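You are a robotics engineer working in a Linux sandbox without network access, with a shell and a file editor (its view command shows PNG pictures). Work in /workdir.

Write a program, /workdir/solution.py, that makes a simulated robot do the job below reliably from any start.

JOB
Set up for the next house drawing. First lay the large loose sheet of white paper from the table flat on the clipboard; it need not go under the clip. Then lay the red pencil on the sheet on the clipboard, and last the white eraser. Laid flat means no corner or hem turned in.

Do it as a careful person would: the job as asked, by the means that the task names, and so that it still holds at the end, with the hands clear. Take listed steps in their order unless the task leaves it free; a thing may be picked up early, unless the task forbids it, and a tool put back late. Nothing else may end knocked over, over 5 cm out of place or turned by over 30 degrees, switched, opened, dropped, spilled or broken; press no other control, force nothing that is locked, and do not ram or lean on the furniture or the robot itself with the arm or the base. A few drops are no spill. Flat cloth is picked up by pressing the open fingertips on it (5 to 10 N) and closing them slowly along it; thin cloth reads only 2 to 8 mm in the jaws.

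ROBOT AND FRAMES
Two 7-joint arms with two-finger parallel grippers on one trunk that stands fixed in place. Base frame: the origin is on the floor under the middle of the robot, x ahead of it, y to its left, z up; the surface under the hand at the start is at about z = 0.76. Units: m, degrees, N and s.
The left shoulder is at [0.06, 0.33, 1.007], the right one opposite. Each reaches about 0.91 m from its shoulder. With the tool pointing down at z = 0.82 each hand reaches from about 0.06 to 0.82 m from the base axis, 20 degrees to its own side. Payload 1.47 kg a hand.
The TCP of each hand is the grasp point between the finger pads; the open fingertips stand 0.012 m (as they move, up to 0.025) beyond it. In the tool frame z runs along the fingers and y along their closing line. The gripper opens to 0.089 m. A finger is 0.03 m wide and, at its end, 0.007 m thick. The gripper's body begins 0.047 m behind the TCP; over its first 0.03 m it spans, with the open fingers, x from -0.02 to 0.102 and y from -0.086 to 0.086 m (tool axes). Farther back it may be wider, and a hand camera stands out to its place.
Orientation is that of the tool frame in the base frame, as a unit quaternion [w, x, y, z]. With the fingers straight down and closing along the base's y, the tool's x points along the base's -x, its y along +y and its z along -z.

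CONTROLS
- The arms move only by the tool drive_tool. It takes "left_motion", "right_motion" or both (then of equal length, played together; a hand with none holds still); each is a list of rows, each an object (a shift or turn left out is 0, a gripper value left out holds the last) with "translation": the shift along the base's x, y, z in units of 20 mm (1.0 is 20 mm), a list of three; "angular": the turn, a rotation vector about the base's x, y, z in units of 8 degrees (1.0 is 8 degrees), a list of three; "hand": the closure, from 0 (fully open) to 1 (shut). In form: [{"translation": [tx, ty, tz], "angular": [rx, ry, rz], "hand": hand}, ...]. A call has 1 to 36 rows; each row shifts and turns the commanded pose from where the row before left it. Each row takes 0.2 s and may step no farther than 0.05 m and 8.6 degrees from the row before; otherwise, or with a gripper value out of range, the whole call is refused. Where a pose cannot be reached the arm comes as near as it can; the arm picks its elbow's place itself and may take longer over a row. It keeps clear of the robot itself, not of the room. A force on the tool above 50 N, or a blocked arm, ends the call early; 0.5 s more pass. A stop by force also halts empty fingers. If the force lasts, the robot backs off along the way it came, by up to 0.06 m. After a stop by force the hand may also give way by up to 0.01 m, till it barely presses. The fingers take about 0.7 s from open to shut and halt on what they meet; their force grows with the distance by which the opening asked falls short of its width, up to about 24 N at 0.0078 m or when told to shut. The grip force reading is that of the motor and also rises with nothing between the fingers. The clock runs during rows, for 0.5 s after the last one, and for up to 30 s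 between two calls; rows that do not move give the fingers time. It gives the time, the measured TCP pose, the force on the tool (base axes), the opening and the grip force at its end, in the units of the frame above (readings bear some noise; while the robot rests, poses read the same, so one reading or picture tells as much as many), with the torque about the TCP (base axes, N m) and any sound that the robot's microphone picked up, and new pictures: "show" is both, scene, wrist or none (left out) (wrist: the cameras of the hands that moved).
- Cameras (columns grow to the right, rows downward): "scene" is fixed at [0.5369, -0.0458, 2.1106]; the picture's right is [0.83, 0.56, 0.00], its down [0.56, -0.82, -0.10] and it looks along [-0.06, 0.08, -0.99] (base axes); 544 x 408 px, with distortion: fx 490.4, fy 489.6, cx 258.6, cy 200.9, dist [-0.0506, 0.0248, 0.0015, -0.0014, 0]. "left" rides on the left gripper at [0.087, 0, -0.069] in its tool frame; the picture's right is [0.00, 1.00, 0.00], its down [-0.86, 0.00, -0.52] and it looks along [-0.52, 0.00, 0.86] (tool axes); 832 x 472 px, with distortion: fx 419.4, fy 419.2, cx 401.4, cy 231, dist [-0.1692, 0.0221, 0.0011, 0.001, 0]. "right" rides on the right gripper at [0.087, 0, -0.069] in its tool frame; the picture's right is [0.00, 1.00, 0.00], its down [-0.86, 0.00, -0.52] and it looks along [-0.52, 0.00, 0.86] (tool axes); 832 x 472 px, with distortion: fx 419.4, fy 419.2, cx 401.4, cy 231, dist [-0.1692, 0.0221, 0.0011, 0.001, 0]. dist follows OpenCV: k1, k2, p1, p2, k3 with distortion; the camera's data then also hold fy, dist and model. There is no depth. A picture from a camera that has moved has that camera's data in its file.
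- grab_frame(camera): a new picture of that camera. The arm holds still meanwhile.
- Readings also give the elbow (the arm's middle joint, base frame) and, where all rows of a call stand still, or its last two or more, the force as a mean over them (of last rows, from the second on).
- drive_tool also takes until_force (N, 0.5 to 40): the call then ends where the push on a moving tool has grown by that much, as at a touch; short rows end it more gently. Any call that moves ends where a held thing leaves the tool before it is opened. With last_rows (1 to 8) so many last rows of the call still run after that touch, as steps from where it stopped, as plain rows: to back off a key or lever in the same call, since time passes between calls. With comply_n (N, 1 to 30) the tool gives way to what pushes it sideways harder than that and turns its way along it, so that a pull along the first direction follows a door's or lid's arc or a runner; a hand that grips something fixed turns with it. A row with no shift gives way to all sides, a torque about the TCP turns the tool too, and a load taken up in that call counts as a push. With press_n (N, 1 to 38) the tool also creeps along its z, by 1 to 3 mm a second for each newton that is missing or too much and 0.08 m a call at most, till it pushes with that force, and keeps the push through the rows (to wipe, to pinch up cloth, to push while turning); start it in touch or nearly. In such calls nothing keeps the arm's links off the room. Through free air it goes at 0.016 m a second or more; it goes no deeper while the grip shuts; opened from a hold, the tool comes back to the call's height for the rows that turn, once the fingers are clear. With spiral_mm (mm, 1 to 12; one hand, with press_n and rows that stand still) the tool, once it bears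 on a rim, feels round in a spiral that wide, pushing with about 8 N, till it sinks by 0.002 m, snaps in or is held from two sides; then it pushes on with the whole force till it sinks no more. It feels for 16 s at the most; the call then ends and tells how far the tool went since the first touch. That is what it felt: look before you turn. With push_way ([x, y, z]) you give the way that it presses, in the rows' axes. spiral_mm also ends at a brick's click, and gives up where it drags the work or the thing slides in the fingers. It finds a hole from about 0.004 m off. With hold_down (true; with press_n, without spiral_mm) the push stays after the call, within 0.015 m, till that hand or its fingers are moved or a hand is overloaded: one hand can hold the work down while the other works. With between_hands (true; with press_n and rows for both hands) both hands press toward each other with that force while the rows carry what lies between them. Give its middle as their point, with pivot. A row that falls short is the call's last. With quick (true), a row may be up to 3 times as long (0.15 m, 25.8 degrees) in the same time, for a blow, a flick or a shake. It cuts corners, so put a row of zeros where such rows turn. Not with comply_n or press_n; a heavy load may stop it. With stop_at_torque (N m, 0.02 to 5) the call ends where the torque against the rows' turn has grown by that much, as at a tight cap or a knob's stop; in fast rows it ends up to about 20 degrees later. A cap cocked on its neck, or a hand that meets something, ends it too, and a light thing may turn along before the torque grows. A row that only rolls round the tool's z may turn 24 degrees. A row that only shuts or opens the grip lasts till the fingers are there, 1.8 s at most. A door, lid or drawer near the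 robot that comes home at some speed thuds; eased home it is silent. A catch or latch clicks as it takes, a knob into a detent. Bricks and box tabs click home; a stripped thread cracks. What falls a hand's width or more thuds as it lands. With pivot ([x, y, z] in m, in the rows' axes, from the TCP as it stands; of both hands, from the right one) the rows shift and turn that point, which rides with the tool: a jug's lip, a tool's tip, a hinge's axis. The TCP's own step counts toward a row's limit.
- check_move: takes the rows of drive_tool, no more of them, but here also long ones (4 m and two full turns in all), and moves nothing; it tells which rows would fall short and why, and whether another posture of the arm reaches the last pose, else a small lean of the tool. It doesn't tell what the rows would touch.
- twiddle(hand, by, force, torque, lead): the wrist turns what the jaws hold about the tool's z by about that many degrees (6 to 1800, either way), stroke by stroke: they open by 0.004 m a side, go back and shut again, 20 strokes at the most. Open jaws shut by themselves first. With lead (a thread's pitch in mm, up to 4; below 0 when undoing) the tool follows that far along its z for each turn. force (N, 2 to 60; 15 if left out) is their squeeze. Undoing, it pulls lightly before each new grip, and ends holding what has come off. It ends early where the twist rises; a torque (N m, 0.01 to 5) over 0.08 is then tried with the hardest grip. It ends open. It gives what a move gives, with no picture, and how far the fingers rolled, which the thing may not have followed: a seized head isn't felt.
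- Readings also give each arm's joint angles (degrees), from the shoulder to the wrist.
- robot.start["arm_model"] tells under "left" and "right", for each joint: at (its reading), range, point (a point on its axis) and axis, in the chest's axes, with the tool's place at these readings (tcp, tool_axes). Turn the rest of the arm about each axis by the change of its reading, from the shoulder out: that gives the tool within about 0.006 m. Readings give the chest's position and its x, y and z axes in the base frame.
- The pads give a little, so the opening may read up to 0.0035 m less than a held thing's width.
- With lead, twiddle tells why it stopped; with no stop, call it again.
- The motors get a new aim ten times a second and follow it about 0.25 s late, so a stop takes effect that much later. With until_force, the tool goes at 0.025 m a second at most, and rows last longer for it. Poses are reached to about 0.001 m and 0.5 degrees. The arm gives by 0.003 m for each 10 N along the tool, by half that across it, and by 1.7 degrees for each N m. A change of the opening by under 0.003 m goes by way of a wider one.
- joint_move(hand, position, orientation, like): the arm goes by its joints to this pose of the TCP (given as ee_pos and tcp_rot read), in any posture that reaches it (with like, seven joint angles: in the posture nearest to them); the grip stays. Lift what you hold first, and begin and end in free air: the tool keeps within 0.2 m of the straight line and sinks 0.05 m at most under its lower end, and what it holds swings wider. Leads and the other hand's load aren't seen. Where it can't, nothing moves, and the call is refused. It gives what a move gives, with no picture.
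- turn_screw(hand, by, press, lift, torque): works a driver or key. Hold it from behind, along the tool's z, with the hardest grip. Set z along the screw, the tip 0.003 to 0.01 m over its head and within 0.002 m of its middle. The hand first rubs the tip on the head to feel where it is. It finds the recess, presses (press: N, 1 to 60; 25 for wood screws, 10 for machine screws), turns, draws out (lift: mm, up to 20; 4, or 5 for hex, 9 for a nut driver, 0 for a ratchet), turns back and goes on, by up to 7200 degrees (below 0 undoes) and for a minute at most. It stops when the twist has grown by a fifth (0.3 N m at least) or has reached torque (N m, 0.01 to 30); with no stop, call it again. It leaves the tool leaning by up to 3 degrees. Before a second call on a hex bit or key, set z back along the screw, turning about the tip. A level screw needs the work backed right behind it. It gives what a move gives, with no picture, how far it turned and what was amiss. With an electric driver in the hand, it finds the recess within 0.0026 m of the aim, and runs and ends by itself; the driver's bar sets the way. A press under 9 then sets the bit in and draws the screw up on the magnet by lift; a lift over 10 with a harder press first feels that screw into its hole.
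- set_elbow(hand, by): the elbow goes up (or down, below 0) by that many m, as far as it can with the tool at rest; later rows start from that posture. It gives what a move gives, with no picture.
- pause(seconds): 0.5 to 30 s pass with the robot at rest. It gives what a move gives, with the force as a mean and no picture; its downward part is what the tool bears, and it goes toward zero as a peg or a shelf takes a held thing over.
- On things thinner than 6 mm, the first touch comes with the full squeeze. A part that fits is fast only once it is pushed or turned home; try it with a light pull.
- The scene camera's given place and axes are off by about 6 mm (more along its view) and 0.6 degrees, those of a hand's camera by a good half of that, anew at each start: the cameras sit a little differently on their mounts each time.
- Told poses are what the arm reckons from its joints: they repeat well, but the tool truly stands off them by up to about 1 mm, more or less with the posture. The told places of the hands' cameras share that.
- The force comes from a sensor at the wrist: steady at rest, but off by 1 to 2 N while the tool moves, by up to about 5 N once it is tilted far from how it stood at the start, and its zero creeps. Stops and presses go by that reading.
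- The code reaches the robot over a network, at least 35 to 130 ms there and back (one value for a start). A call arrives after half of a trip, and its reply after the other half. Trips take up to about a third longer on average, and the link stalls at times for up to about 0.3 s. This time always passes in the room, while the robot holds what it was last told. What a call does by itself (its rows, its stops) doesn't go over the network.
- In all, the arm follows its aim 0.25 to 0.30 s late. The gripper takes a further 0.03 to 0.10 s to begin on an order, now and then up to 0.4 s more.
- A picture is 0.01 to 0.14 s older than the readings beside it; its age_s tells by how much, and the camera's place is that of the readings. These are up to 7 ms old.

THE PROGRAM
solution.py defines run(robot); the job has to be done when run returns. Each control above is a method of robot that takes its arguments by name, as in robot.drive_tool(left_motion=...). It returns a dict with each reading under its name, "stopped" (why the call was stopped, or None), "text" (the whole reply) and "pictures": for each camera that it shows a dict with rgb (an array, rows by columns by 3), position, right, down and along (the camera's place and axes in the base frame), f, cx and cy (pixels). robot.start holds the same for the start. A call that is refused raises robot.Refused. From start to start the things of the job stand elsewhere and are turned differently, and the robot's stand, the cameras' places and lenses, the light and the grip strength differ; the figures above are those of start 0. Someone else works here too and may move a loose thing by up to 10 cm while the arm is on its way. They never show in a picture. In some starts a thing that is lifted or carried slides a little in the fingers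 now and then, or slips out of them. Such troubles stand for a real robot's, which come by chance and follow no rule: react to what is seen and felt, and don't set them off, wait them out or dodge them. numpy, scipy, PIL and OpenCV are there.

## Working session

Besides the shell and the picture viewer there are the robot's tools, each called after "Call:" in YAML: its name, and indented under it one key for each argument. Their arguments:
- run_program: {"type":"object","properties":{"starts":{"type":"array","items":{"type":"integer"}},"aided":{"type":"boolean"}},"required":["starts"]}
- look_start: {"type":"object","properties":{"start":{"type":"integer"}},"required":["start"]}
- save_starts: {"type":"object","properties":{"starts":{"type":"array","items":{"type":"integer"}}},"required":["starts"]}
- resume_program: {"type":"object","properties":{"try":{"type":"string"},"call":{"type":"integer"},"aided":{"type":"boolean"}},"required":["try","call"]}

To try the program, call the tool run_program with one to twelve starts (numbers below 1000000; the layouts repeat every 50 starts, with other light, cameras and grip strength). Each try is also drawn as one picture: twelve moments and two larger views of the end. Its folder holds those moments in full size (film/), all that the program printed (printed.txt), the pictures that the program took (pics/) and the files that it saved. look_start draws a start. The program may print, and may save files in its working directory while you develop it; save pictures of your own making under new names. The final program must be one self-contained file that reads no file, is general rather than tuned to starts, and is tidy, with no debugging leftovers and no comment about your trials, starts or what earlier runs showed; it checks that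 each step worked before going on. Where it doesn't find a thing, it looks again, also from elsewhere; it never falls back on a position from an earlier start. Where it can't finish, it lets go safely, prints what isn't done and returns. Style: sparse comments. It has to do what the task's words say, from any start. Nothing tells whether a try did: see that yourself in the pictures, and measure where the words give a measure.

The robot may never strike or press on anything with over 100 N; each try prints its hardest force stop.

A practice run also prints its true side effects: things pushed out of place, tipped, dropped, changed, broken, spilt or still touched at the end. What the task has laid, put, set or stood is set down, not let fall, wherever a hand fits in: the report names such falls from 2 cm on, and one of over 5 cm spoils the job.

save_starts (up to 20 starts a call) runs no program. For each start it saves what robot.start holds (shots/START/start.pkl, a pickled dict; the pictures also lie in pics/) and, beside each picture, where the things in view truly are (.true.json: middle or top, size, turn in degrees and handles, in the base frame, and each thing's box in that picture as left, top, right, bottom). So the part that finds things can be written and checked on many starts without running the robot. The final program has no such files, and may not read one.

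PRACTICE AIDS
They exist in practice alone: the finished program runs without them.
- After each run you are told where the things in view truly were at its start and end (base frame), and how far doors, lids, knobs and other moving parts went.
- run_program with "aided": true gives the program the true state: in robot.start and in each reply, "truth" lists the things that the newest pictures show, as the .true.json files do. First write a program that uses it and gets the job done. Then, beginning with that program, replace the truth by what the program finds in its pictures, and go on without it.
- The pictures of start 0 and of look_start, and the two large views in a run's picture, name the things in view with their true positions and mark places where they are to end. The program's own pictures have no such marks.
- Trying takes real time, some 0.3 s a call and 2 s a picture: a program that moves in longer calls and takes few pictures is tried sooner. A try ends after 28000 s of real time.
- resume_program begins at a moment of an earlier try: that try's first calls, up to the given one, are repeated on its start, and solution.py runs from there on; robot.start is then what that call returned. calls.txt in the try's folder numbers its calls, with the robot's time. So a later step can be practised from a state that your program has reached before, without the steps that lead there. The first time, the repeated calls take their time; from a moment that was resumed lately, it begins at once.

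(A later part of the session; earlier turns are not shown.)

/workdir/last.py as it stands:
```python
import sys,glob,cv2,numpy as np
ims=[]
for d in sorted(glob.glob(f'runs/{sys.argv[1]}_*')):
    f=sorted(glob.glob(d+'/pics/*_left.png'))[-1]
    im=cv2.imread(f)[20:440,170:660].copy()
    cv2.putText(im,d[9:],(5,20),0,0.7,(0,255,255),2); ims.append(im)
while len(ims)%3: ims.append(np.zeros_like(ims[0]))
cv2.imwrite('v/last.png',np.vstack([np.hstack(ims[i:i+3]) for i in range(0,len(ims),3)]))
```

View /workdir/v/last.png

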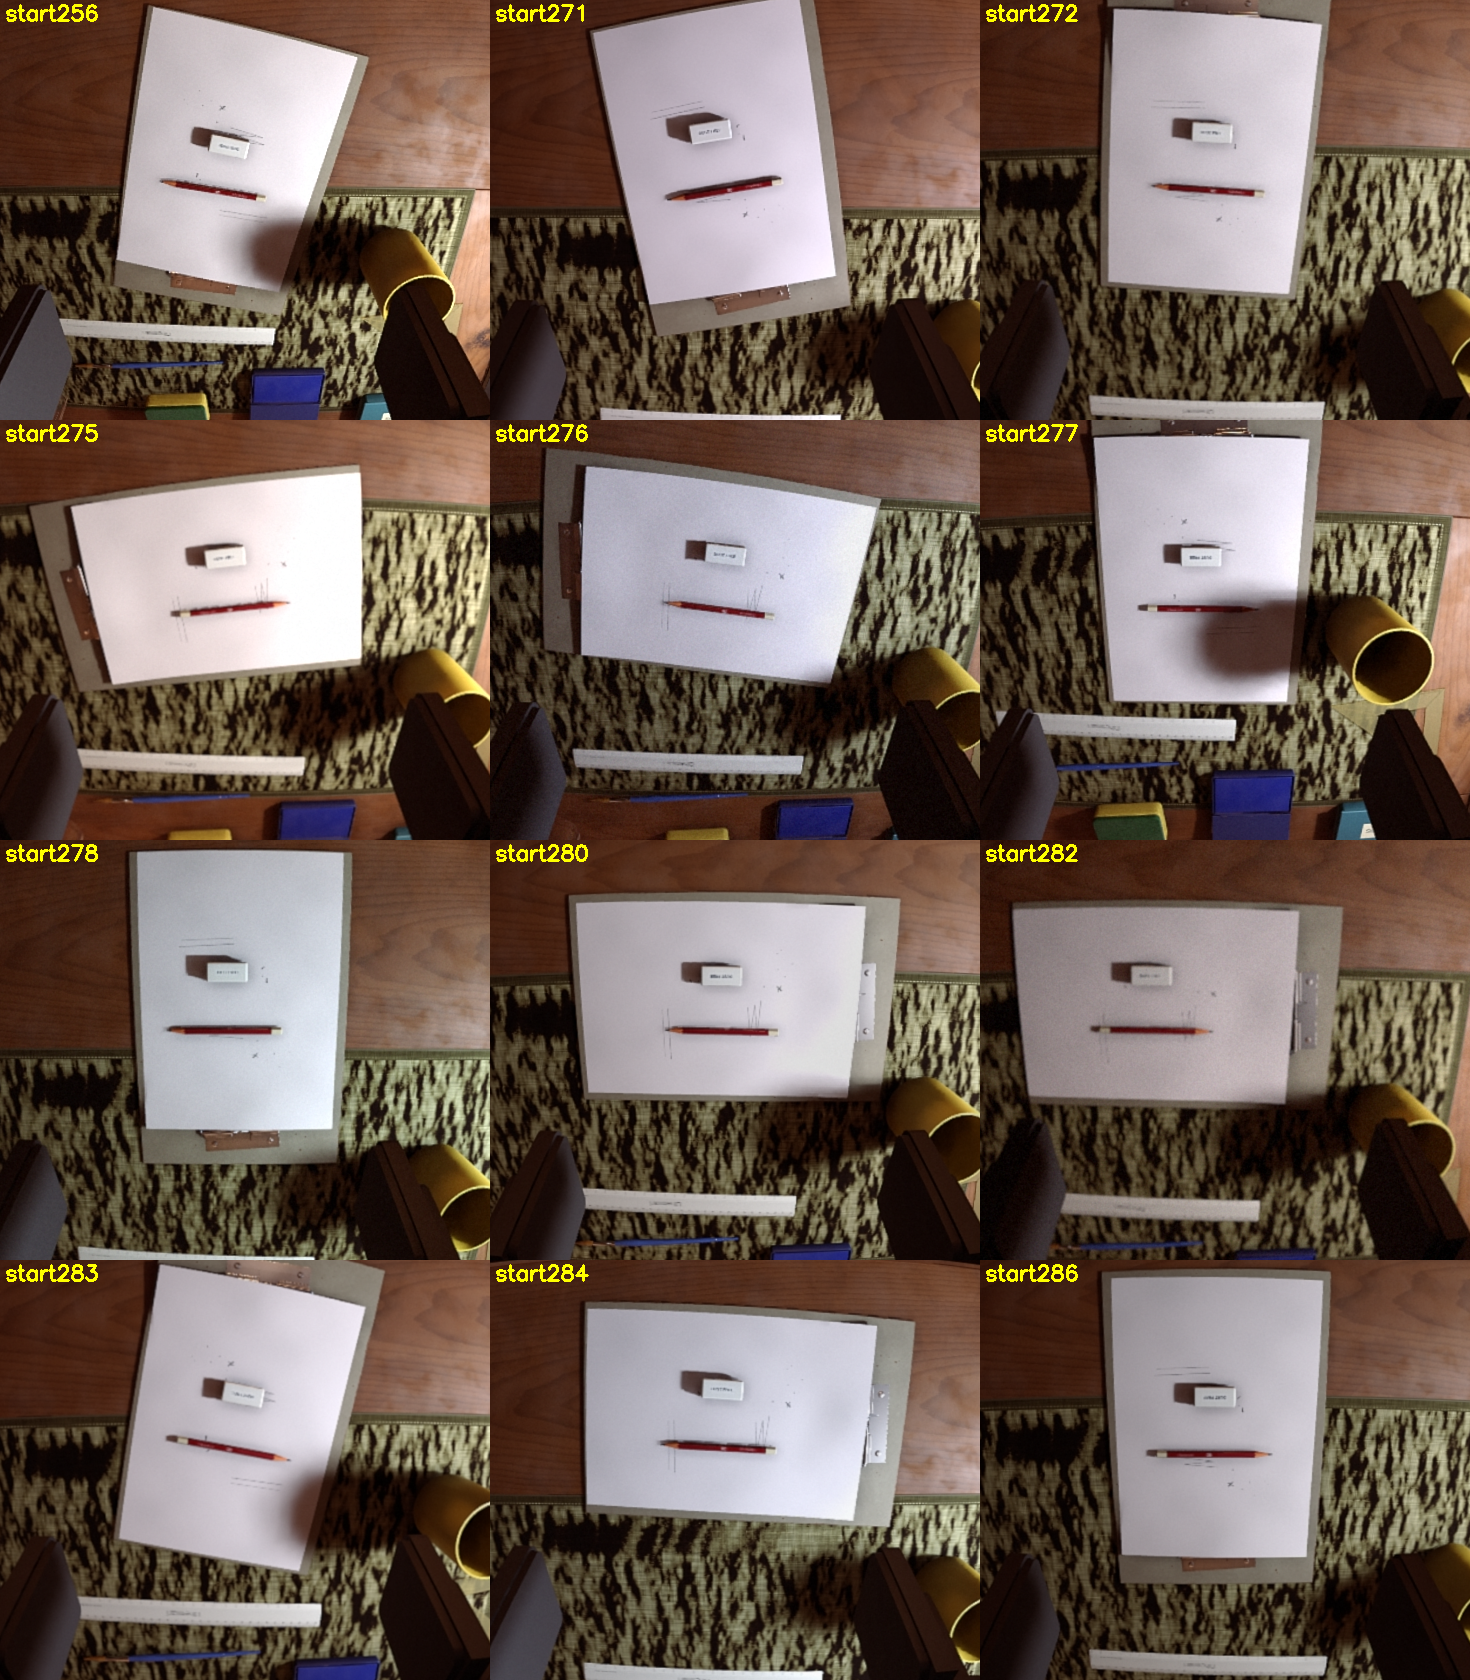

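Call:
run_program:
  starts: [45,46,47,48,49,285,287,288,291,294]

```text
start 45: the program ran to its end; ended at 256 s after 144 calls; force stops 0; side effects: none; picture: runs/052_start45/film.png
truly, at the start (base frame, m): scrap paper sheet middle [0.48, -0.34, 0.76], its own corners [[0.373, -0.487, 0.76], [0.583, -0.49, 0.76], [0.587, -0.193, 0.76], [0.377, -0.19, 0.76]], 100% lying open; clipboard top [0.581, -0.044, 0.763], turned 4.0 degrees; two B pencil middle [0.567, 0.292, 0.764], turned -111.0 degrees; eraser middle [0.286, 0.114, 0.766], turned -120.0 degrees; pencil pot middle [0.662, 0.207, 0.81], turned -90.0 degrees; wire clip middle [0.443, -0.05, 0.765], turned to -0.8 degrees (shut -1.0, open 75.0); clipboard middle [0.557, -0.042, 0.764], turned 4.0 degrees; lamp head middle [0.6, 0.514, 1.061], turned to 0.0 degrees (shut -25.0, open 20.0); lamp switch middle [0.568, 0.507, 0.793], turned to 10.0 degrees (shut -10.0, open 10.0)
truly, at the end (base frame, m): scrap paper sheet middle [0.578, -0.04, 0.764], its own corners [[0.733, -0.135, 0.763], [0.719, 0.075, 0.763], [0.423, 0.055, 0.768], [0.437, -0.155, 0.769]], 100% lying open; clipboard top [0.581, -0.044, 0.763], turned 4.0 degrees; two B pencil middle [0.612, -0.041, 0.767], turned -86.0 degrees; eraser middle [0.551, -0.043, 0.769], turned -86.0 degrees; wire clip middle [0.443, -0.05, 0.765], turned to -0.8 degrees (shut -1.0, open 75.0); clipboard middle [0.557, -0.042, 0.764], turned 4.0 degrees; hard pencil middle [0.555, -0.6, 0.764], turned -8.0 degrees; soft pencil middle [0.55, -0.635, 0.764], turned 3.0 degrees; pencil pot middle [0.662, 0.207, 0.81], turned -90.0 degrees
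truly, parts that move: wire clip turns from -1 (shut) to 75 (open) degrees: -0.8 at the start, -0.8 to -0.8 on the way, -0.8 at the end; lamp head turns from -25 (shut) to 20 (open) degrees: 0 at the start, 0 to 0 on the way, 0 at the end; lamp switch turns from -10 (shut) to 10 (open) degrees: 10 at the start, 10 to 10 on the way, 10 at the end; shavings drawer slides from 0 (shut) to 50 (open) mm: 0 at the start, 0 to 0 on the way, 0 at the end; ink pad lid turns from 0 (shut) to 172 (open) degrees: 172 at the start, 172 to 172 on the way, 172 at the end; tin lid turns from 0 (shut) to 110 (open) degrees: -0 at the start, -0 to -0 on the way, -0 at the end

start 46: the program ran to its end; ended at 235 s after 127 calls; force stops 0; side effects: none; picture: runs/052_start46/film.png
truly, at the start (base frame, m): scrap paper sheet middle [0.423, -0.34, 0.76], its own corners [[0.31, -0.482, 0.76], [0.52, -0.494, 0.76], [0.536, -0.197, 0.76], [0.327, -0.185, 0.76]], 100% lying open; clipboard top [0.387, -0.073, 0.763], turned 174.0 degrees; two B pencil middle [0.403, 0.251, 0.764], turned 159.0 degrees; eraser middle [0.352, 0.112, 0.766], turned 45.0 degrees; pencil pot middle [0.559, 0.207, 0.81], turned -90.0 degrees; wire clip middle [0.524, -0.092, 0.765], turned to -0.8 degrees (shut -1.0, open 75.0); long ruler middle [0.69, -0.09, 0.761], turned 88.0 degrees; clipboard middle [0.41, -0.079, 0.764], turned 174.0 degrees; art brush middle [0.752, -0.12, 0.765], turned -87.0 degrees; tumbler middle [0.837, -0.3, 0.806], turned -90.0 degrees; colour pencil middle [0.652, -0.5, 0.764], turned -2.0 degrees; broad set square middle [0.725, 0.269, 0.761], turned -82.0 degrees; colour pencil middle [0.642, -0.535, 0.764], turned 1.0 degrees; paint box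 middle [0.793, -0.46, 0.766], turned -90.0 degrees; sponge middle [0.852, -0.08, 0.776]; ink pad middle [0.794, 0.09, 0.767], turned -90.0 degrees
truly, at the end (base frame, m): scrap paper sheet middle [0.388, -0.075, 0.764], its own corners [[0.522, -0.197, 0.768], [0.547, 0.011, 0.769], [0.253, 0.046, 0.763], [0.228, -0.162, 0.763]], 100% lying open; clipboard top [0.387, -0.073, 0.763], turned 174.0 degrees; two B pencil middle [0.419, -0.075, 0.767], turned -97.0 degrees; eraser middle [0.359, -0.071, 0.769], turned 83.0 degrees; hard pencil middle [0.452, -0.6, 0.764], turned -8.0 degrees; clipboard middle [0.41, -0.079, 0.764], turned 174.0 degrees; soft pencil middle [0.447, -0.635, 0.764], turned 3.0 degrees; pencil pot middle [0.559, 0.207, 0.81], turned -90.0 degrees; colour pencil middle [0.652, -0.5, 0.764], turned -2.0 degrees; colour pencil middle [0.642, -0.535, 0.764], turned 1.0 degrees
truly, parts that move: wire clip turns from -1 (shut) to 75 (open) degrees: -0.8 at the start, -0.8 to -0.8 on the way, -0.8 at the end; lamp switch turns from -10 (shut) to 10 (open) degrees: 10 at the start, 10 to 10 on the way, 10 at the end; lamp head turns from -25 (shut) to 20 (open) degrees: 0 at the start, 0 to 0 on the way, 0 at the end; shavings drawer slides from 0 (shut) to 50 (open) mm: 0 at the start, 0 to 0 on the way, 0 at the end

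start 47: the program ran to its end; ended at 287 s after 166 calls; force stops 0; side effects: none; picture: runs/052_start47/film.png
truly, at the start (base frame, m): scrap paper sheet middle [0.475, -0.239, 0.76], its own corners [[0.364, -0.383, 0.76], [0.574, -0.392, 0.76], [0.586, -0.095, 0.76], [0.377, -0.086, 0.76]], 100% lying open; clipboard top [0.491, 0.074, 0.763], turned -142.0 degrees; two B pencil middle [0.518, 0.344, 0.764], turned -1.0 degrees; eraser middle [0.275, 0.458, 0.766], turned -178.0 degrees; clipboard middle [0.512, 0.086, 0.764], turned -142.0 degrees; wire clip middle [0.603, 0.156, 0.765], turned to -0.8 degrees (shut -1.0, open 75.0); lamp head middle [0.6, 0.614, 1.061], turned to 0.0 degrees (shut -25.0, open 20.0); long ruler middle [0.838, 0.059, 0.761], turned 88.0 degrees; pencil pot middle [0.707, 0.356, 0.81], turned -90.0 degrees; lamp switch middle [0.568, 0.607, 0.793], turned to 10.0 degrees (shut -10.0, open 10.0); art brush middle [0.9, 0.029, 0.765], turned -87.0 degrees; drawing lamp middle [0.6, 0.635, 0.922], turned -90.0 degrees
truly, at the end (base frame, m): scrap paper sheet middle [0.495, 0.071, 0.764], its own corners [[0.313, 0.065, 0.763], [0.44, -0.102, 0.763], [0.676, 0.077, 0.765], [0.55, 0.244, 0.769]], 100% lying open; clipboard top [0.491, 0.074, 0.763], turned -142.0 degrees; two B pencil middle [0.517, 0.048, 0.767], turned 38.0 degrees; eraser middle [0.478, 0.095, 0.769], turned -143.0 degrees; clipboard middle [0.512, 0.086, 0.764], turned -142.0 degrees; hard pencil middle [0.599, -0.46, 0.764], turned 0.0 degrees; soft pencil middle [0.595, -0.486, 0.764], turned 3.0 degrees
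truly, parts that move: wire clip turns from -1 (shut) to 75 (open) degrees: -0.8 at the start, -0.8 to -0.8 on the way, -0.8 at the end; lamp head turns from -25 (shut) to 20 (open) degrees: 0 at the start, 0 to 0 on the way, 0 at the end; lamp switch turns from -10 (shut) to 10 (open) degrees: 10 at the start, 10 to 10 on the way, 10 at the end; shavings drawer slides from 0 (shut) to 50 (open) mm: 0 at the start, 0 to 0 on the way, 0 at the end; pencil drawer slides from 0 (shut) to 320 (open) mm: 0 at the start, 0 to 0 on the way, 0 at the end; instrument drawer slides from 0 (shut) to 320 (open) mm: 0 at the start, 0 to 0 on the way, 0 at the end

start 48: the program ran to its end; ended at 259 s after 145 calls; force stops 0; side effects: none; picture: runs/052_start48/film.png
truly, at the start (base frame, m): scrap paper sheet middle [0.432, -0.29, 0.76], its own corners [[0.327, -0.438, 0.76], [0.537, -0.438, 0.76], [0.537, -0.141, 0.76], [0.327, -0.141, 0.76]], 100% lying open; clipboard top [0.521, -0.026, 0.763], turned -175.0 degrees; two B pencil middle [0.349, 0.304, 0.764], turned -51.0 degrees; eraser middle [0.364, 0.145, 0.766], turned -115.0 degrees; clipboard middle [0.545, -0.028, 0.764], turned -175.0 degrees; pencil pot middle [0.623, 0.257, 0.81], turned -90.0 degrees; wire clip middle [0.659, -0.019, 0.765], turned to -0.8 degrees (shut -1.0, open 75.0); lamp head middle [0.55, 0.564, 1.061], turned to 0.0 degrees (shut -25.0, open 20.0); long ruler middle [0.754, -0.04, 0.761], turned 88.0 degrees
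truly, at the end (base frame, m): scrap paper sheet middle [0.522, -0.03, 0.764], its own corners [[0.679, -0.122, 0.768], [0.662, 0.087, 0.769], [0.366, 0.063, 0.764], [0.383, -0.146, 0.763]], 100% lying open; clipboard top [0.522, -0.027, 0.763], turned -175.0 degrees; two B pencil middle [0.555, -0.024, 0.767], turned -86.0 degrees; eraser middle [0.496, -0.031, 0.769], turned -86.0 degrees; clipboard middle [0.545, -0.028, 0.764], turned -175.0 degrees; hard pencil middle [0.516, -0.55, 0.764], turned -8.0 degrees; soft pencil middle [0.511, -0.585, 0.764], turned 3.0 degrees; pencil pot middle [0.623, 0.257, 0.81], turned -90.0 degrees
truly, parts that move: wire clip turns from -1 (shut) to 75 (open) degrees: -0.8 at the start, -0.8 to -0.8 on the way, -0.8 at the end; lamp head turns from -25 (shut) to 20 (open) degrees: 0 at the start, 0 to 0 on the way, 0 at the end; ink pad lid turns from 0 (shut) to 172 (open) degrees: 172 at the start, 172 to 172 on the way, 172 at the end; shavings drawer slides from 0 (shut) to 50 (open) mm: 0 at the start, 0 to 0 on the way, 0 at the end; lamp switch turns from -10 (shut) to 10 (open) degrees: 10 at the start, 10 to 10 on the way, 10 at the end

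start 49: the program ran to its end; ended at 260 s after 145 calls; force stops 0; side effects: none; picture: runs/052_start49/film.png
truly, at the start (base frame, m): scrap paper sheet middle [0.43, -0.29, 0.76], its own corners [[0.323, -0.437, 0.76], [0.533, -0.44, 0.76], [0.537, -0.143, 0.76], [0.327, -0.14, 0.76]], 100% lying open; clipboard top [0.399, 0.012, 0.763], turned -90.0 degrees; two B pencil middle [0.327, 0.289, 0.764], turned -76.0 degrees; eraser middle [0.223, 0.216, 0.766], turned -34.0 degrees; pencil pot middle [0.53, 0.257, 0.81], turned -90.0 degrees; wire clip middle [0.404, 0.15, 0.765], turned to -0.8 degrees (shut -1.0, open 75.0); clipboard middle [0.403, 0.035, 0.764], turned -90.0 degrees; lamp head middle [0.55, 0.564, 1.061], turned to 0.0 degrees (shut -25.0, open 20.0); broad set square middle [0.696, 0.319, 0.761], turned -82.0 degrees; lamp switch middle [0.518, 0.557, 0.793], turned to 10.0 degrees (shut -10.0, open 10.0); long ruler middle [0.661, -0.04, 0.761], turned 88.0 degrees
truly, at the end (base frame, m): scrap paper sheet middle [0.401, 0.008, 0.764], its own corners [[0.297, -0.142, 0.763], [0.507, -0.139, 0.763], [0.504, 0.157, 0.769], [0.294, 0.155, 0.768]], 100% lying open; clipboard top [0.399, 0.012, 0.763], turned -90.0 degrees; two B pencil middle [0.429, 0.009, 0.767], turned -89.0 degrees; eraser middle [0.369, 0.003, 0.769], turned 91.0 degrees; clipboard middle [0.403, 0.035, 0.764], turned -90.0 degrees; wire clip middle [0.404, 0.149, 0.765], turned to -0.8 degrees (shut -1.0, open 75.0); hard pencil middle [0.423, -0.55, 0.764], turned -8.0 degrees; soft pencil middle [0.418, -0.585, 0.764], turned 3.0 degrees; colour pencil middle [0.623, -0.45, 0.764], turned -2.0 degrees; colour pencil middle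 [0.613, -0.485, 0.764], turned 1.0 degrees; pencil pot middle [0.53, 0.257, 0.81], turned -90.0 degrees; long ruler middle [0.661, -0.04, 0.761], turned 88.0 degrees
truly, parts that move: wire clip turns from -1 (shut) to 75 (open) degrees: -0.8 at the start, -0.8 to -0.8 on the way, -0.8 at the end; lamp head turns from -25 (shut) to 20 (open) degrees: 0 at the start, 0 to 0 on the way, 0 at the end; lamp switch turns from -10 (shut) to 10 (open) degrees: 10 at the start, 10 to 10 on the way, 10 at the end; ink pad lid turns from 0 (shut) to 172 (open) degrees: 172 at the start, 172 to 172 on the way, 172 at the end; paint box lid turns from 0 (shut) to 172 (open) degrees: 172 at the start, 172 to 172 on the way, 172 at the end

start 285: the program ran to its end; ended at 202 s after 115 calls; force stops 0; side effects: none; picture: runs/052_start285/film.png
truly, at the start (base frame, m): scrap paper sheet middle [0.43, -0.29, 0.76], its own corners [[0.323, -0.438, 0.76], [0.533, -0.44, 0.76], [0.536, -0.143, 0.76], [0.326, -0.141, 0.76]], 100% lying open; clipboard top [0.484, 0.036, 0.763], turned 86.0 degrees; two B pencil middle [0.261, 0.469, 0.764], turned -153.0 degrees; eraser middle [0.242, -0.04, 0.766], turned 33.0 degrees; pencil pot middle [0.542, 0.257, 0.81], turned -90.0 degrees; wire clip middle [0.47, -0.101, 0.766], turned to -0.8 degrees (shut -1.0, open 75.0); clipboard middle [0.479, 0.013, 0.764], turned 86.0 degrees; long ruler middle [0.673, -0.04, 0.761], turned 88.0 degrees; lamp head middle [0.55, 0.564, 1.061], turned to 0.0 degrees (shut -25.0, open 20.0); broad set square middle [0.708, 0.319, 0.761], turned -82.0 degrees; art brush middle [0.735, -0.07, 0.765], turned -87.0 degrees; ink pad middle [0.777, 0.14, 0.767],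 turned -90.0 degrees
truly, at the end (base frame, m): scrap paper sheet middle [0.483, 0.039, 0.764], its own corners [[0.364, -0.099, 0.768], [0.573, -0.119, 0.769], [0.602, 0.176, 0.763], [0.393, 0.197, 0.763]], 100% lying open; clipboard top [0.484, 0.036, 0.763], turned 86.0 degrees; two B pencil middle [0.518, 0.029, 0.767], turned -96.0 degrees; eraser middle [0.457, 0.036, 0.769], turned 84.0 degrees; clipboard middle [0.479, 0.013, 0.764], turned 86.0 degrees; wire clip middle [0.47, -0.101, 0.765], turned to -0.8 degrees (shut -1.0, open 75.0); hard pencil middle [0.435, -0.55, 0.764], turned -8.0 degrees; pencil pot middle [0.542, 0.257, 0.81], turned -90.0 degrees; soft pencil middle [0.43, -0.585, 0.764], turned 3.0 degrees; colour pencil middle [0.635, -0.45, 0.764], turned -2.0 degrees; colour pencil middle [0.625, -0.485, 0.764], turned 1.0 degrees; long ruler middle [0.673, -0.04, 0.761], turned 88.0 degrees
truly, parts that move: wire clip turns from -1 (shut) to 75 (open) degrees: -0.8 at the start, -0.8 to -0.8 on the way, -0.8 at the end; lamp head turns from -25 (shut) to 20 (open) degrees: 0 at the start, 0 to 0 on the way, 0 at the end; ink pad lid turns from 0 (shut) to 172 (open) degrees: 172 at the start, 172 to 172 on the way, 172 at the end; shavings drawer slides from 0 (shut) to 50 (open) mm: 0 at the start, 0 to 0 on the way, 0 at the end; paint box lid turns from 0 (shut) to 172 (open) degrees: 172 at the start, 172 to 172 on the way, 172 at the end; lamp switch turns from -10 (shut) to 10 (open) degrees: 10 at the start, 10 to 10 on the way, 10 at the end

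start 287: the program ran to its end; ended at 223 s after 130 calls; force stops 0; side effects: none; picture: runs/052_start287/film.png
truly, at the start (base frame, m): scrap paper sheet middle [0.43, -0.24, 0.76], its own corners [[0.323, -0.387, 0.76], [0.533, -0.39, 0.76], [0.537, -0.093, 0.76], [0.327, -0.09, 0.76]], 100% lying open; clipboard top [0.484, 0.062, 0.763], turned -90.0 degrees; two B pencil middle [0.287, 0.44, 0.764], turned 50.0 degrees; eraser middle [0.34, 0.014, 0.766], turned -60.0 degrees; wire clip middle [0.489, 0.2, 0.765], turned to -0.8 degrees (shut -1.0, open 75.0); pencil pot middle [0.615, 0.307, 0.81], turned -90.0 degrees; clipboard middle [0.488, 0.085, 0.764], turned -90.0 degrees; lamp head middle [0.55, 0.614, 1.061], turned to 0.0 degrees (shut -25.0, open 20.0)
truly, at the end (base frame, m): scrap paper sheet middle [0.487, 0.067, 0.764], its own corners [[0.381, -0.081, 0.763], [0.591, -0.082, 0.763], [0.593, 0.214, 0.769], [0.383, 0.216, 0.769]], 100% lying open; clipboard top [0.484, 0.062, 0.763], turned -90.0 degrees; two B pencil middle [0.517, 0.075, 0.767], turned 91.0 degrees; eraser middle [0.457, 0.072, 0.769], turned -91.0 degrees; clipboard middle [0.488, 0.085, 0.764], turned -90.0 degrees; hard pencil middle [0.508, -0.5, 0.764], turned -8.0 degrees; soft pencil middle [0.503, -0.535, 0.764], turned 3.0 degrees; pencil pot middle [0.615, 0.307, 0.81], turned -90.0 degrees; colour pencil middle [0.708, -0.4, 0.764], turned -2.0 degrees; colour pencil middle [0.698, -0.435, 0.764], turned 1.0 degrees
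truly, parts that move: wire clip turns from -1 (shut) to 75 (open) degrees: -0.8 at the start, -0.8 to -0.8 on the way, -0.8 at the end; lamp head turns from -25 (shut) to 20 (open) degrees: 0 at the start, 0 to 0 on the way, 0 at the end; shavings drawer slides from 0 (shut) to 50 (open) mm: 0 at the start, 0 to 0 on the way, 0 at the end; lamp switch turns from -10 (shut) to 10 (open) degrees: 10 at the start, 10 to 10 on the way, 10 at the end; ink pad lid turns from 0 (shut) to 172 (open) degrees: 172 at the start, 172 to 172 on the way, 172 at the end

start 288: the program ran to its end; ended at 186 s after 108 calls; force stops 0; side effects: none; picture: runs/052_start288/film.png
truly, at the start (base frame, m): scrap paper sheet middle [0.43, -0.24, 0.76], its own corners [[0.323, -0.387, 0.76], [0.533, -0.39, 0.76], [0.537, -0.093, 0.76], [0.327, -0.09, 0.76]], 100% lying open; clipboard top [0.526, 0.109, 0.763], turned -90.0 degrees; two B pencil middle [0.28, 0.505, 0.764], turned -117.0 degrees; eraser middle [0.382, 0.232, 0.766], turned -70.0 degrees; lamp head middle [0.55, 0.614, 1.061], turned to 0.0 degrees (shut -25.0, open 20.0); wire clip middle [0.531, 0.247, 0.765], turned to -0.8 degrees (shut -1.0, open 75.0); pencil pot middle [0.657, 0.354, 0.81], turned -90.0 degrees; clipboard middle [0.53, 0.132, 0.764], turned -90.0 degrees; lamp switch middle [0.518, 0.607, 0.793], turned to 10.0 degrees (shut -10.0, open 10.0); drawing lamp middle [0.55, 0.635, 0.922], turned -90.0 degrees; long ruler middle [0.788, 0.057, 0.761], turned 88.0 degrees
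truly, at the end (base frame, m): scrap paper sheet middle [0.529, 0.117, 0.764], its own corners [[0.421, -0.03, 0.763], [0.631, -0.034, 0.763], [0.637, 0.263, 0.769], [0.427, 0.267, 0.77]], 100% lying open; clipboard top [0.526, 0.109, 0.763], turned -90.0 degrees; two B pencil middle [0.559, 0.115, 0.767], turned -91.0 degrees; eraser middle [0.498, 0.117, 0.769], turned -92.0 degrees; clipboard middle [0.53, 0.132, 0.764], turned -90.0 degrees; hard pencil middle [0.55, -0.453, 0.764], turned -8.0 degrees; soft pencil middle [0.545, -0.488, 0.764], turned 3.0 degrees; pencil pot middle [0.657, 0.354, 0.81], turned -90.0 degrees
truly, parts that move: lamp head turns from -25 (shut) to 20 (open) degrees: 0 at the start, 0 to 0 on the way, 0 at the end; wire clip turns from -1 (shut) to 75 (open) degrees: -0.8 at the start, -0.8 to -0.8 on the way, -0.8 at the end; lamp switch turns from -10 (shut) to 10 (open) degrees: 10 at the start, 10 to 10 on the way, 10 at the end; shavings drawer slides from 0 (shut) to 50 (open) mm: 0 at the start, 0 to 0 on the way, 0 at the end; ink pad lid turns from 0 (shut) to 172 (open) degrees: 172 at the start, 172 to 172 on the way, 172 at the end

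start 291: the program ran to its end; ended at 210 s after 117 calls; force stops 0; side effects: none; picture: runs/052_start291/film.png
truly, at the start (base frame, m): scrap paper sheet middle [0.63, -0.39, 0.76], its own corners [[0.523, -0.537, 0.76], [0.733, -0.54, 0.76], [0.737, -0.243, 0.76], [0.527, -0.24, 0.76]], 100% lying open; clipboard top [0.495, -0.015, 0.763], turned -179.0 degrees; two B pencil middle [0.63, 0.316, 0.764], turned 39.0 degrees; eraser middle [0.415, 0.283, 0.766], turned -142.0 degrees; clipboard middle [0.518, -0.018, 0.764], turned -179.0 degrees; wire clip middle [0.633, -0.018, 0.765], turned to -0.8 degrees (shut -1.0, open 75.0)
truly, at the end (base frame, m): scrap paper sheet middle [0.503, -0.019, 0.764], its own corners [[0.354, 0.085, 0.763], [0.356, -0.125, 0.763], [0.653, -0.122, 0.769], [0.651, 0.088, 0.77]], 100% lying open; clipboard top [0.495, -0.015, 0.763], turned -179.0 degrees; two B pencil middle [0.528, -0.012, 0.767], turned 91.0 degrees; eraser middle [0.468, -0.017, 0.769], turned -90.0 degrees; clipboard middle [0.518, -0.018, 0.764], turned -179.0 degrees
truly, parts that move: wire clip turns from -1 (shut) to 75 (open) degrees: -0.8 at the start, -0.8 to -0.8 on the way, -0.8 at the end; lamp head turns from -25 (shut) to 20 (open) degrees: 0 at the start, 0 to 0 on the way, 0 at the end; lamp switch turns from -10 (shut) to 10 (open) degrees: 10 at the start, 10 to 10 on the way, 10 at the end; pencil drawer slides from 0 (shut) to 320 (open) mm: 0 at the start, 0 to 0 on the way, 0 at the end

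start 294: the program ran to its end; ended at 229 s after 127 calls; force stops 0; side effects: none; picture: runs/052_start294/film.png
truly, at the start (base frame, m): scrap paper sheet middle [0.43, -0.29, 0.76], its own corners [[0.323, -0.437, 0.76], [0.533, -0.44, 0.76], [0.537, -0.143, 0.76], [0.327, -0.14, 0.76]], 100% lying open; clipboard top [0.372, 0.025, 0.763], turned 3.0 degrees; two B pencil middle [0.361, 0.44, 0.764], turned -174.0 degrees; eraser middle [0.245, 0.217, 0.766], turned 121.0 degrees; lamp head middle [0.55, 0.564, 1.061], turned to 0.0 degrees (shut -25.0, open 20.0); clipboard middle [0.349, 0.028, 0.764], turned 3.0 degrees; lamp switch middle [0.518, 0.557, 0.793], turned to 10.0 degrees (shut -10.0, open 10.0); pencil pot middle [0.657, 0.297, 0.81], turned -90.0 degrees; wire clip middle [0.234, 0.023, 0.765], turned to -0.8 degrees (shut -1.0, open 75.0); drawing lamp middle [0.55, 0.585, 0.922], turned -90.0 degrees; broad set square middle [0.823, 0.359, 0.761], turned -82.0 degrees
truly, at the end (base frame, m): scrap paper sheet middle [0.377, 0.031, 0.764], its own corners [[0.223, 0.128, 0.768], [0.235, -0.081, 0.769], [0.531, -0.066, 0.763], [0.52, 0.144, 0.763]], 100% lying open; clipboard top [0.372, 0.025, 0.763], turned 3.0 degrees; two B pencil middle [0.409, 0.036, 0.767], turned -87.0 degrees; eraser middle [0.348, 0.03, 0.769], turned 93.0 degrees; clipboard middle [0.349, 0.028, 0.764], turned 3.0 degrees; wire clip middle [0.234, 0.023, 0.765], turned to -0.8 degrees (shut -1.0, open 75.0); hard pencil middle [0.55, -0.51, 0.764], turned -8.0 degrees; soft pencil middle [0.545, -0.545, 0.764], turned 3.0 degrees
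truly, parts that move: lamp head turns from -25 (shut) to 20 (open) degrees: 0 at the start, 0 to 0 on the way, 0 at the end; lamp switch turns from -10 (shut) to 10 (open) degrees: 10 at the start, 10 to 10 on the way, 10 at the end; wire clip turns from -1 (shut) to 75 (open) degrees: -0.8 at the start, -0.8 to -0.8 on the way, -0.8 at the end
```

```bash
cd /workdir; for d in runs/052_*; do echo "$d: $(cat $d/printed.txt | head -2)"; done; python3 last.py 052; ls runs/052_start47; head -3 runs/052_start47/calls.txt
```

```text
runs/052_start285: 
runs/052_start287: 
runs/052_start288: 
runs/052_start291: 
runs/052_start294: 
runs/052_start45: 
runs/052_start46: 
runs/052_start47: 
runs/052_start48: 
runs/052_start49: 
calls.txt
film
film.png
pics
printed.txt
solution.py
1 4.3 s drive_tool
2 4.4 s grab_frame
3 6.6 s drive_tool
```

View /workdir/v/last.png

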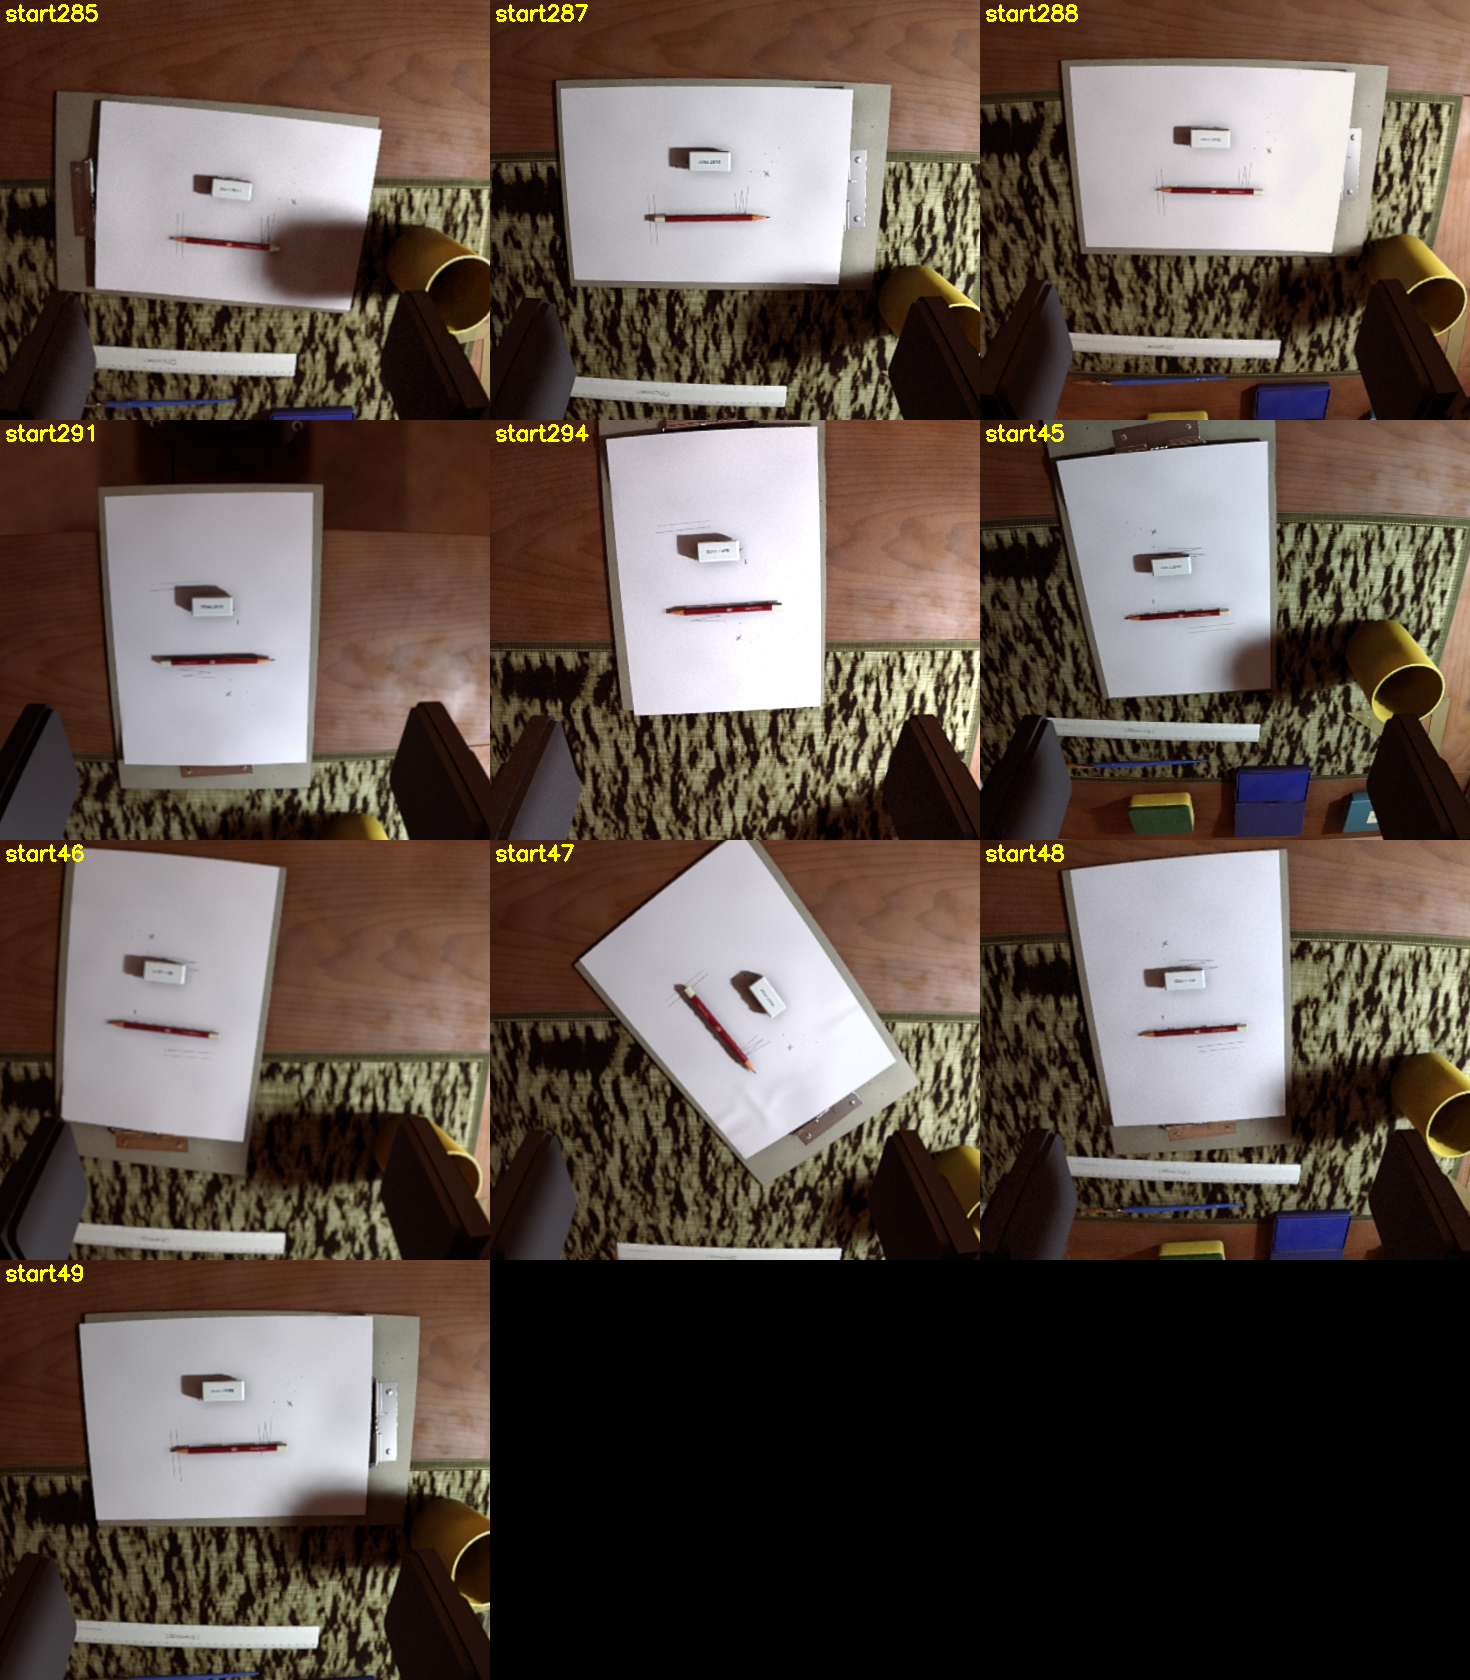

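```bash
cd /workdir && cmp solution.py v/final_3.py && wc solution.py && ls runs | tail -15 && ls runs/052_start47 runs/052_start47/film runs/052_start47/pics | head -120
```

```text
 1067  5640 51459 solution.py
051_start280
051_start282
051_start283
051_start284
051_start286
052_start285
052_start287
052_start288
052_start291
052_start294
052_start45
052_start46
052_start47
052_start48
052_start49
runs/052_start47:
calls.txt
film
film.png
pics
printed.txt
solution.py

runs/052_start47/film:
00_0s.png
01_21s.png
02_49s.png
03_68s.png
04_90s.png
05_108s.png
06_130s.png
07_154s.png
08_183s.png
09_216s.png
10_256s.png
11_287s.png

runs/052_start47/pics:
000_left.json
000_left.png
000_right.json
000_right.png
000_scene.json
000_scene.png
002_right.json
002_right.png
005_right.json
005_right.png
011_left.json
011_left.png
013_left.json
013_left.png
016_left.json
016_left.png
019_left.json
019_left.png
021_right.json
021_right.png
039_left.json
039_left.png
044_left.json
044_left.png
047_right.json
047_right.png
056_left.json
056_left.png
057_left.json
057_left.png
059_left.json
059_left.png
086_left.json
086_left.png
087_left.json
087_left.png
098_left.json
098_left.png
099_left.json
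099_left.png
101_left.json
101_left.png
106_left.json
106_left.png
118_left.json
118_left.png
119_left.json
119_left.png
123_left.json
123_left.png
138_left.json
138_left.png
140_left.json
140_left.png
142_left.json
142_left.png
143_left.json
143_left.png
145_left.json
145_left.png
149_left.json
149_left.png
165_left.json
165_left.png
168_left.json
168_left.png
169_left.json
169_left.png
171_left.json
171_left.png
173_left.json
173_left.png
176_left.json
176_left.png
192_left.json
192_left.png
193_left.json
193_left.png
194_left.json
194_left.png
195_left.json
195_left.png
198_left.json
198_left.png
```

View /workdir/runs/052_start47/film.png

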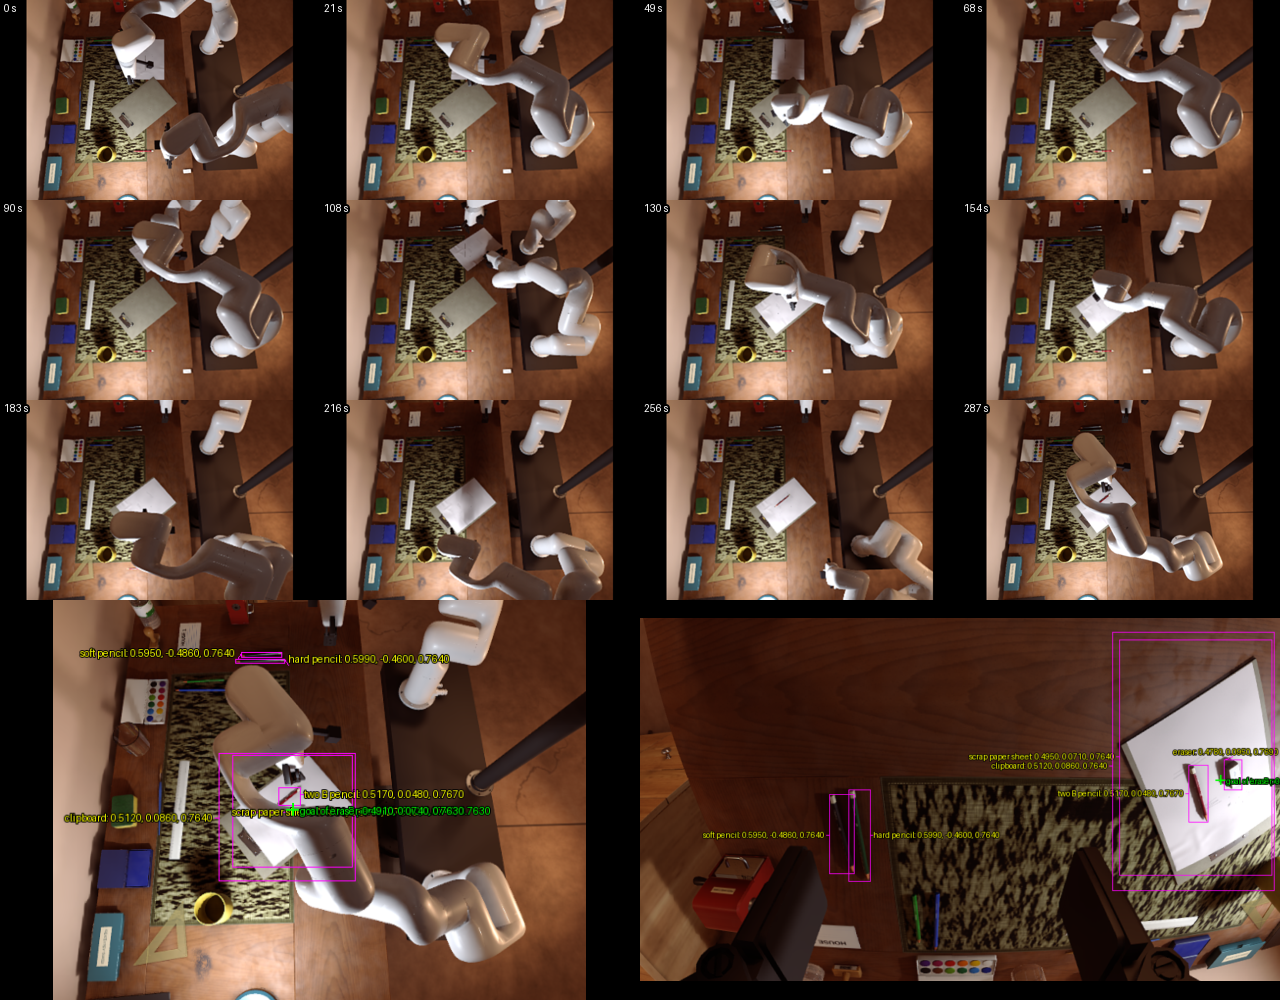

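```bash
cd /workdir && cat runs/052_start47/printed.txt; python3 - <<'E'
from PIL import Image, ImageDraw
import glob
fs=['021_right','039_left','044_left','047_right','056_left','057_left','059_left','086_left','087_left','098_left','099_left','101_left']
W,H=555,315
im=Image.new('RGB',(W*3,H*4))
for i,f in enumerate(fs):
    a=Image.open(f'runs/052_start47/pics/{f}.png').convert('RGB').resize((W,H))
    ImageDraw.Draw(a).text((4,4),f,fill=(255,255,0))
    im.paste(a,((i%3)*W,(i//3)*H))
im.save('v/s47a.png')
E
awk '{print}' runs/052_start47/calls.txt | head -110 | cut -c1-100
```

```text
1 4.3 s drive_tool
2 4.4 s grab_frame
3 6.6 s drive_tool
4 6.7 s grab_frame
5 8.1 s drive_tool
6 9.3 s drive_tool
7 16.0 s joint_move
8 17.2 s drive_tool
9 17.3 s grab_frame
10 19.3 s drive_tool
11 19.4 s grab_frame
12 21.3 s drive_tool
13 21.4 s grab_frame
14 37.6 s drive_tool
15 37.7 s grab_frame
16 40.6 s drive_tool
17 40.7 s grab_frame
18 43.8 s drive_tool
19 44.8 s drive_tool
20 47.6 s drive_tool
21 49.5 s drive_tool
22 50.5 s drive_tool
23 52.3 s drive_tool
24 53.6 s drive_tool
25 56.4 s drive_tool
26 58.3 s drive_tool
27 59.3 s drive_tool
28 61.9 s drive_tool
29 63.5 s drive_tool
30 65.5 s drive_tool
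31 65.6 s grab_frame
32 68.1 s drive_tool
33 69.7 s drive_tool
34 70.9 s drive_tool
35 71.0 s grab_frame
36 74.5 s drive_tool
37 74.5 s grab_frame
38 76.5 s drive_tool
39 83.6 s drive_tool
40 84.8 s drive_tool
41 87.6 s drive_tool
42 89.6 s drive_tool
43 90.6 s drive_tool
44 90.7 s grab_frame
45 90.8 s grab_frame
46 92.2 s drive_tool
47 92.3 s grab_frame
48 95.7 s drive_tool
49 97.5 s drive_tool
50 99.5 s drive_tool
51 100.9 s drive_tool
52 102.9 s drive_tool
53 104.0 s drive_tool
54 106.2 s drive_tool
55 107.9 s drive_tool
56 115.7 s drive_tool
57 116.9 s drive_tool
58 121.2 s drive_tool
59 122.8 s drive_tool
60 124.2 s drive_tool
61 125.6 s drive_tool
62 127.0 s drive_tool
63 130.2 s drive_tool
64 131.8 s drive_tool
65 138.2 s joint_move
66 140.3 s drive_tool
67 140.4 s grab_frame
68 141.9 s grab_frame
69 144.6 s drive_tool
70 146.0 s drive_tool
71 148.8 s drive_tool
72 150.6 s drive_tool
73 151.6 s drive_tool
74 152.8 s drive_tool
75 154.4 s drive_tool
76 156.4 s drive_tool
77 156.4 s grab_frame
78 158.7 s grab_frame
79 161.2 s drive_tool
80 161.2 s grab_frame
81 161.8 s check_move
82 164.4 s drive_tool
83 165.3 s drive_tool
84 165.4 s grab_frame
85 166.9 s drive_tool
86 167.8 s drive_tool
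87 171.6 s drive_tool
88 173.4 s drive_tool
89 174.3 s drive_tool
90 175.7 s drive_tool
91 177.5 s drive_tool
92 178.9 s drive_tool
93 179.7 s drive_tool
94 181.6 s drive_tool
95 181.6 s grab_frame
96 182.1 s grab_frame
97 182.6 s check_move
98 184.6 s drive_tool
99 184.7 s grab_frame
100 186.0 s drive_tool
101 187.0 s drive_tool
102 189.8 s drive_tool
103 191.7 s drive_tool
104 192.5 s drive_tool
105 194.2 s drive_tool
106 195.0 s drive_tool
107 197.5 s drive_tool
108 199.5 s drive_tool
109 200.7 s drive_tool
110 201.9 s drive_tool
```

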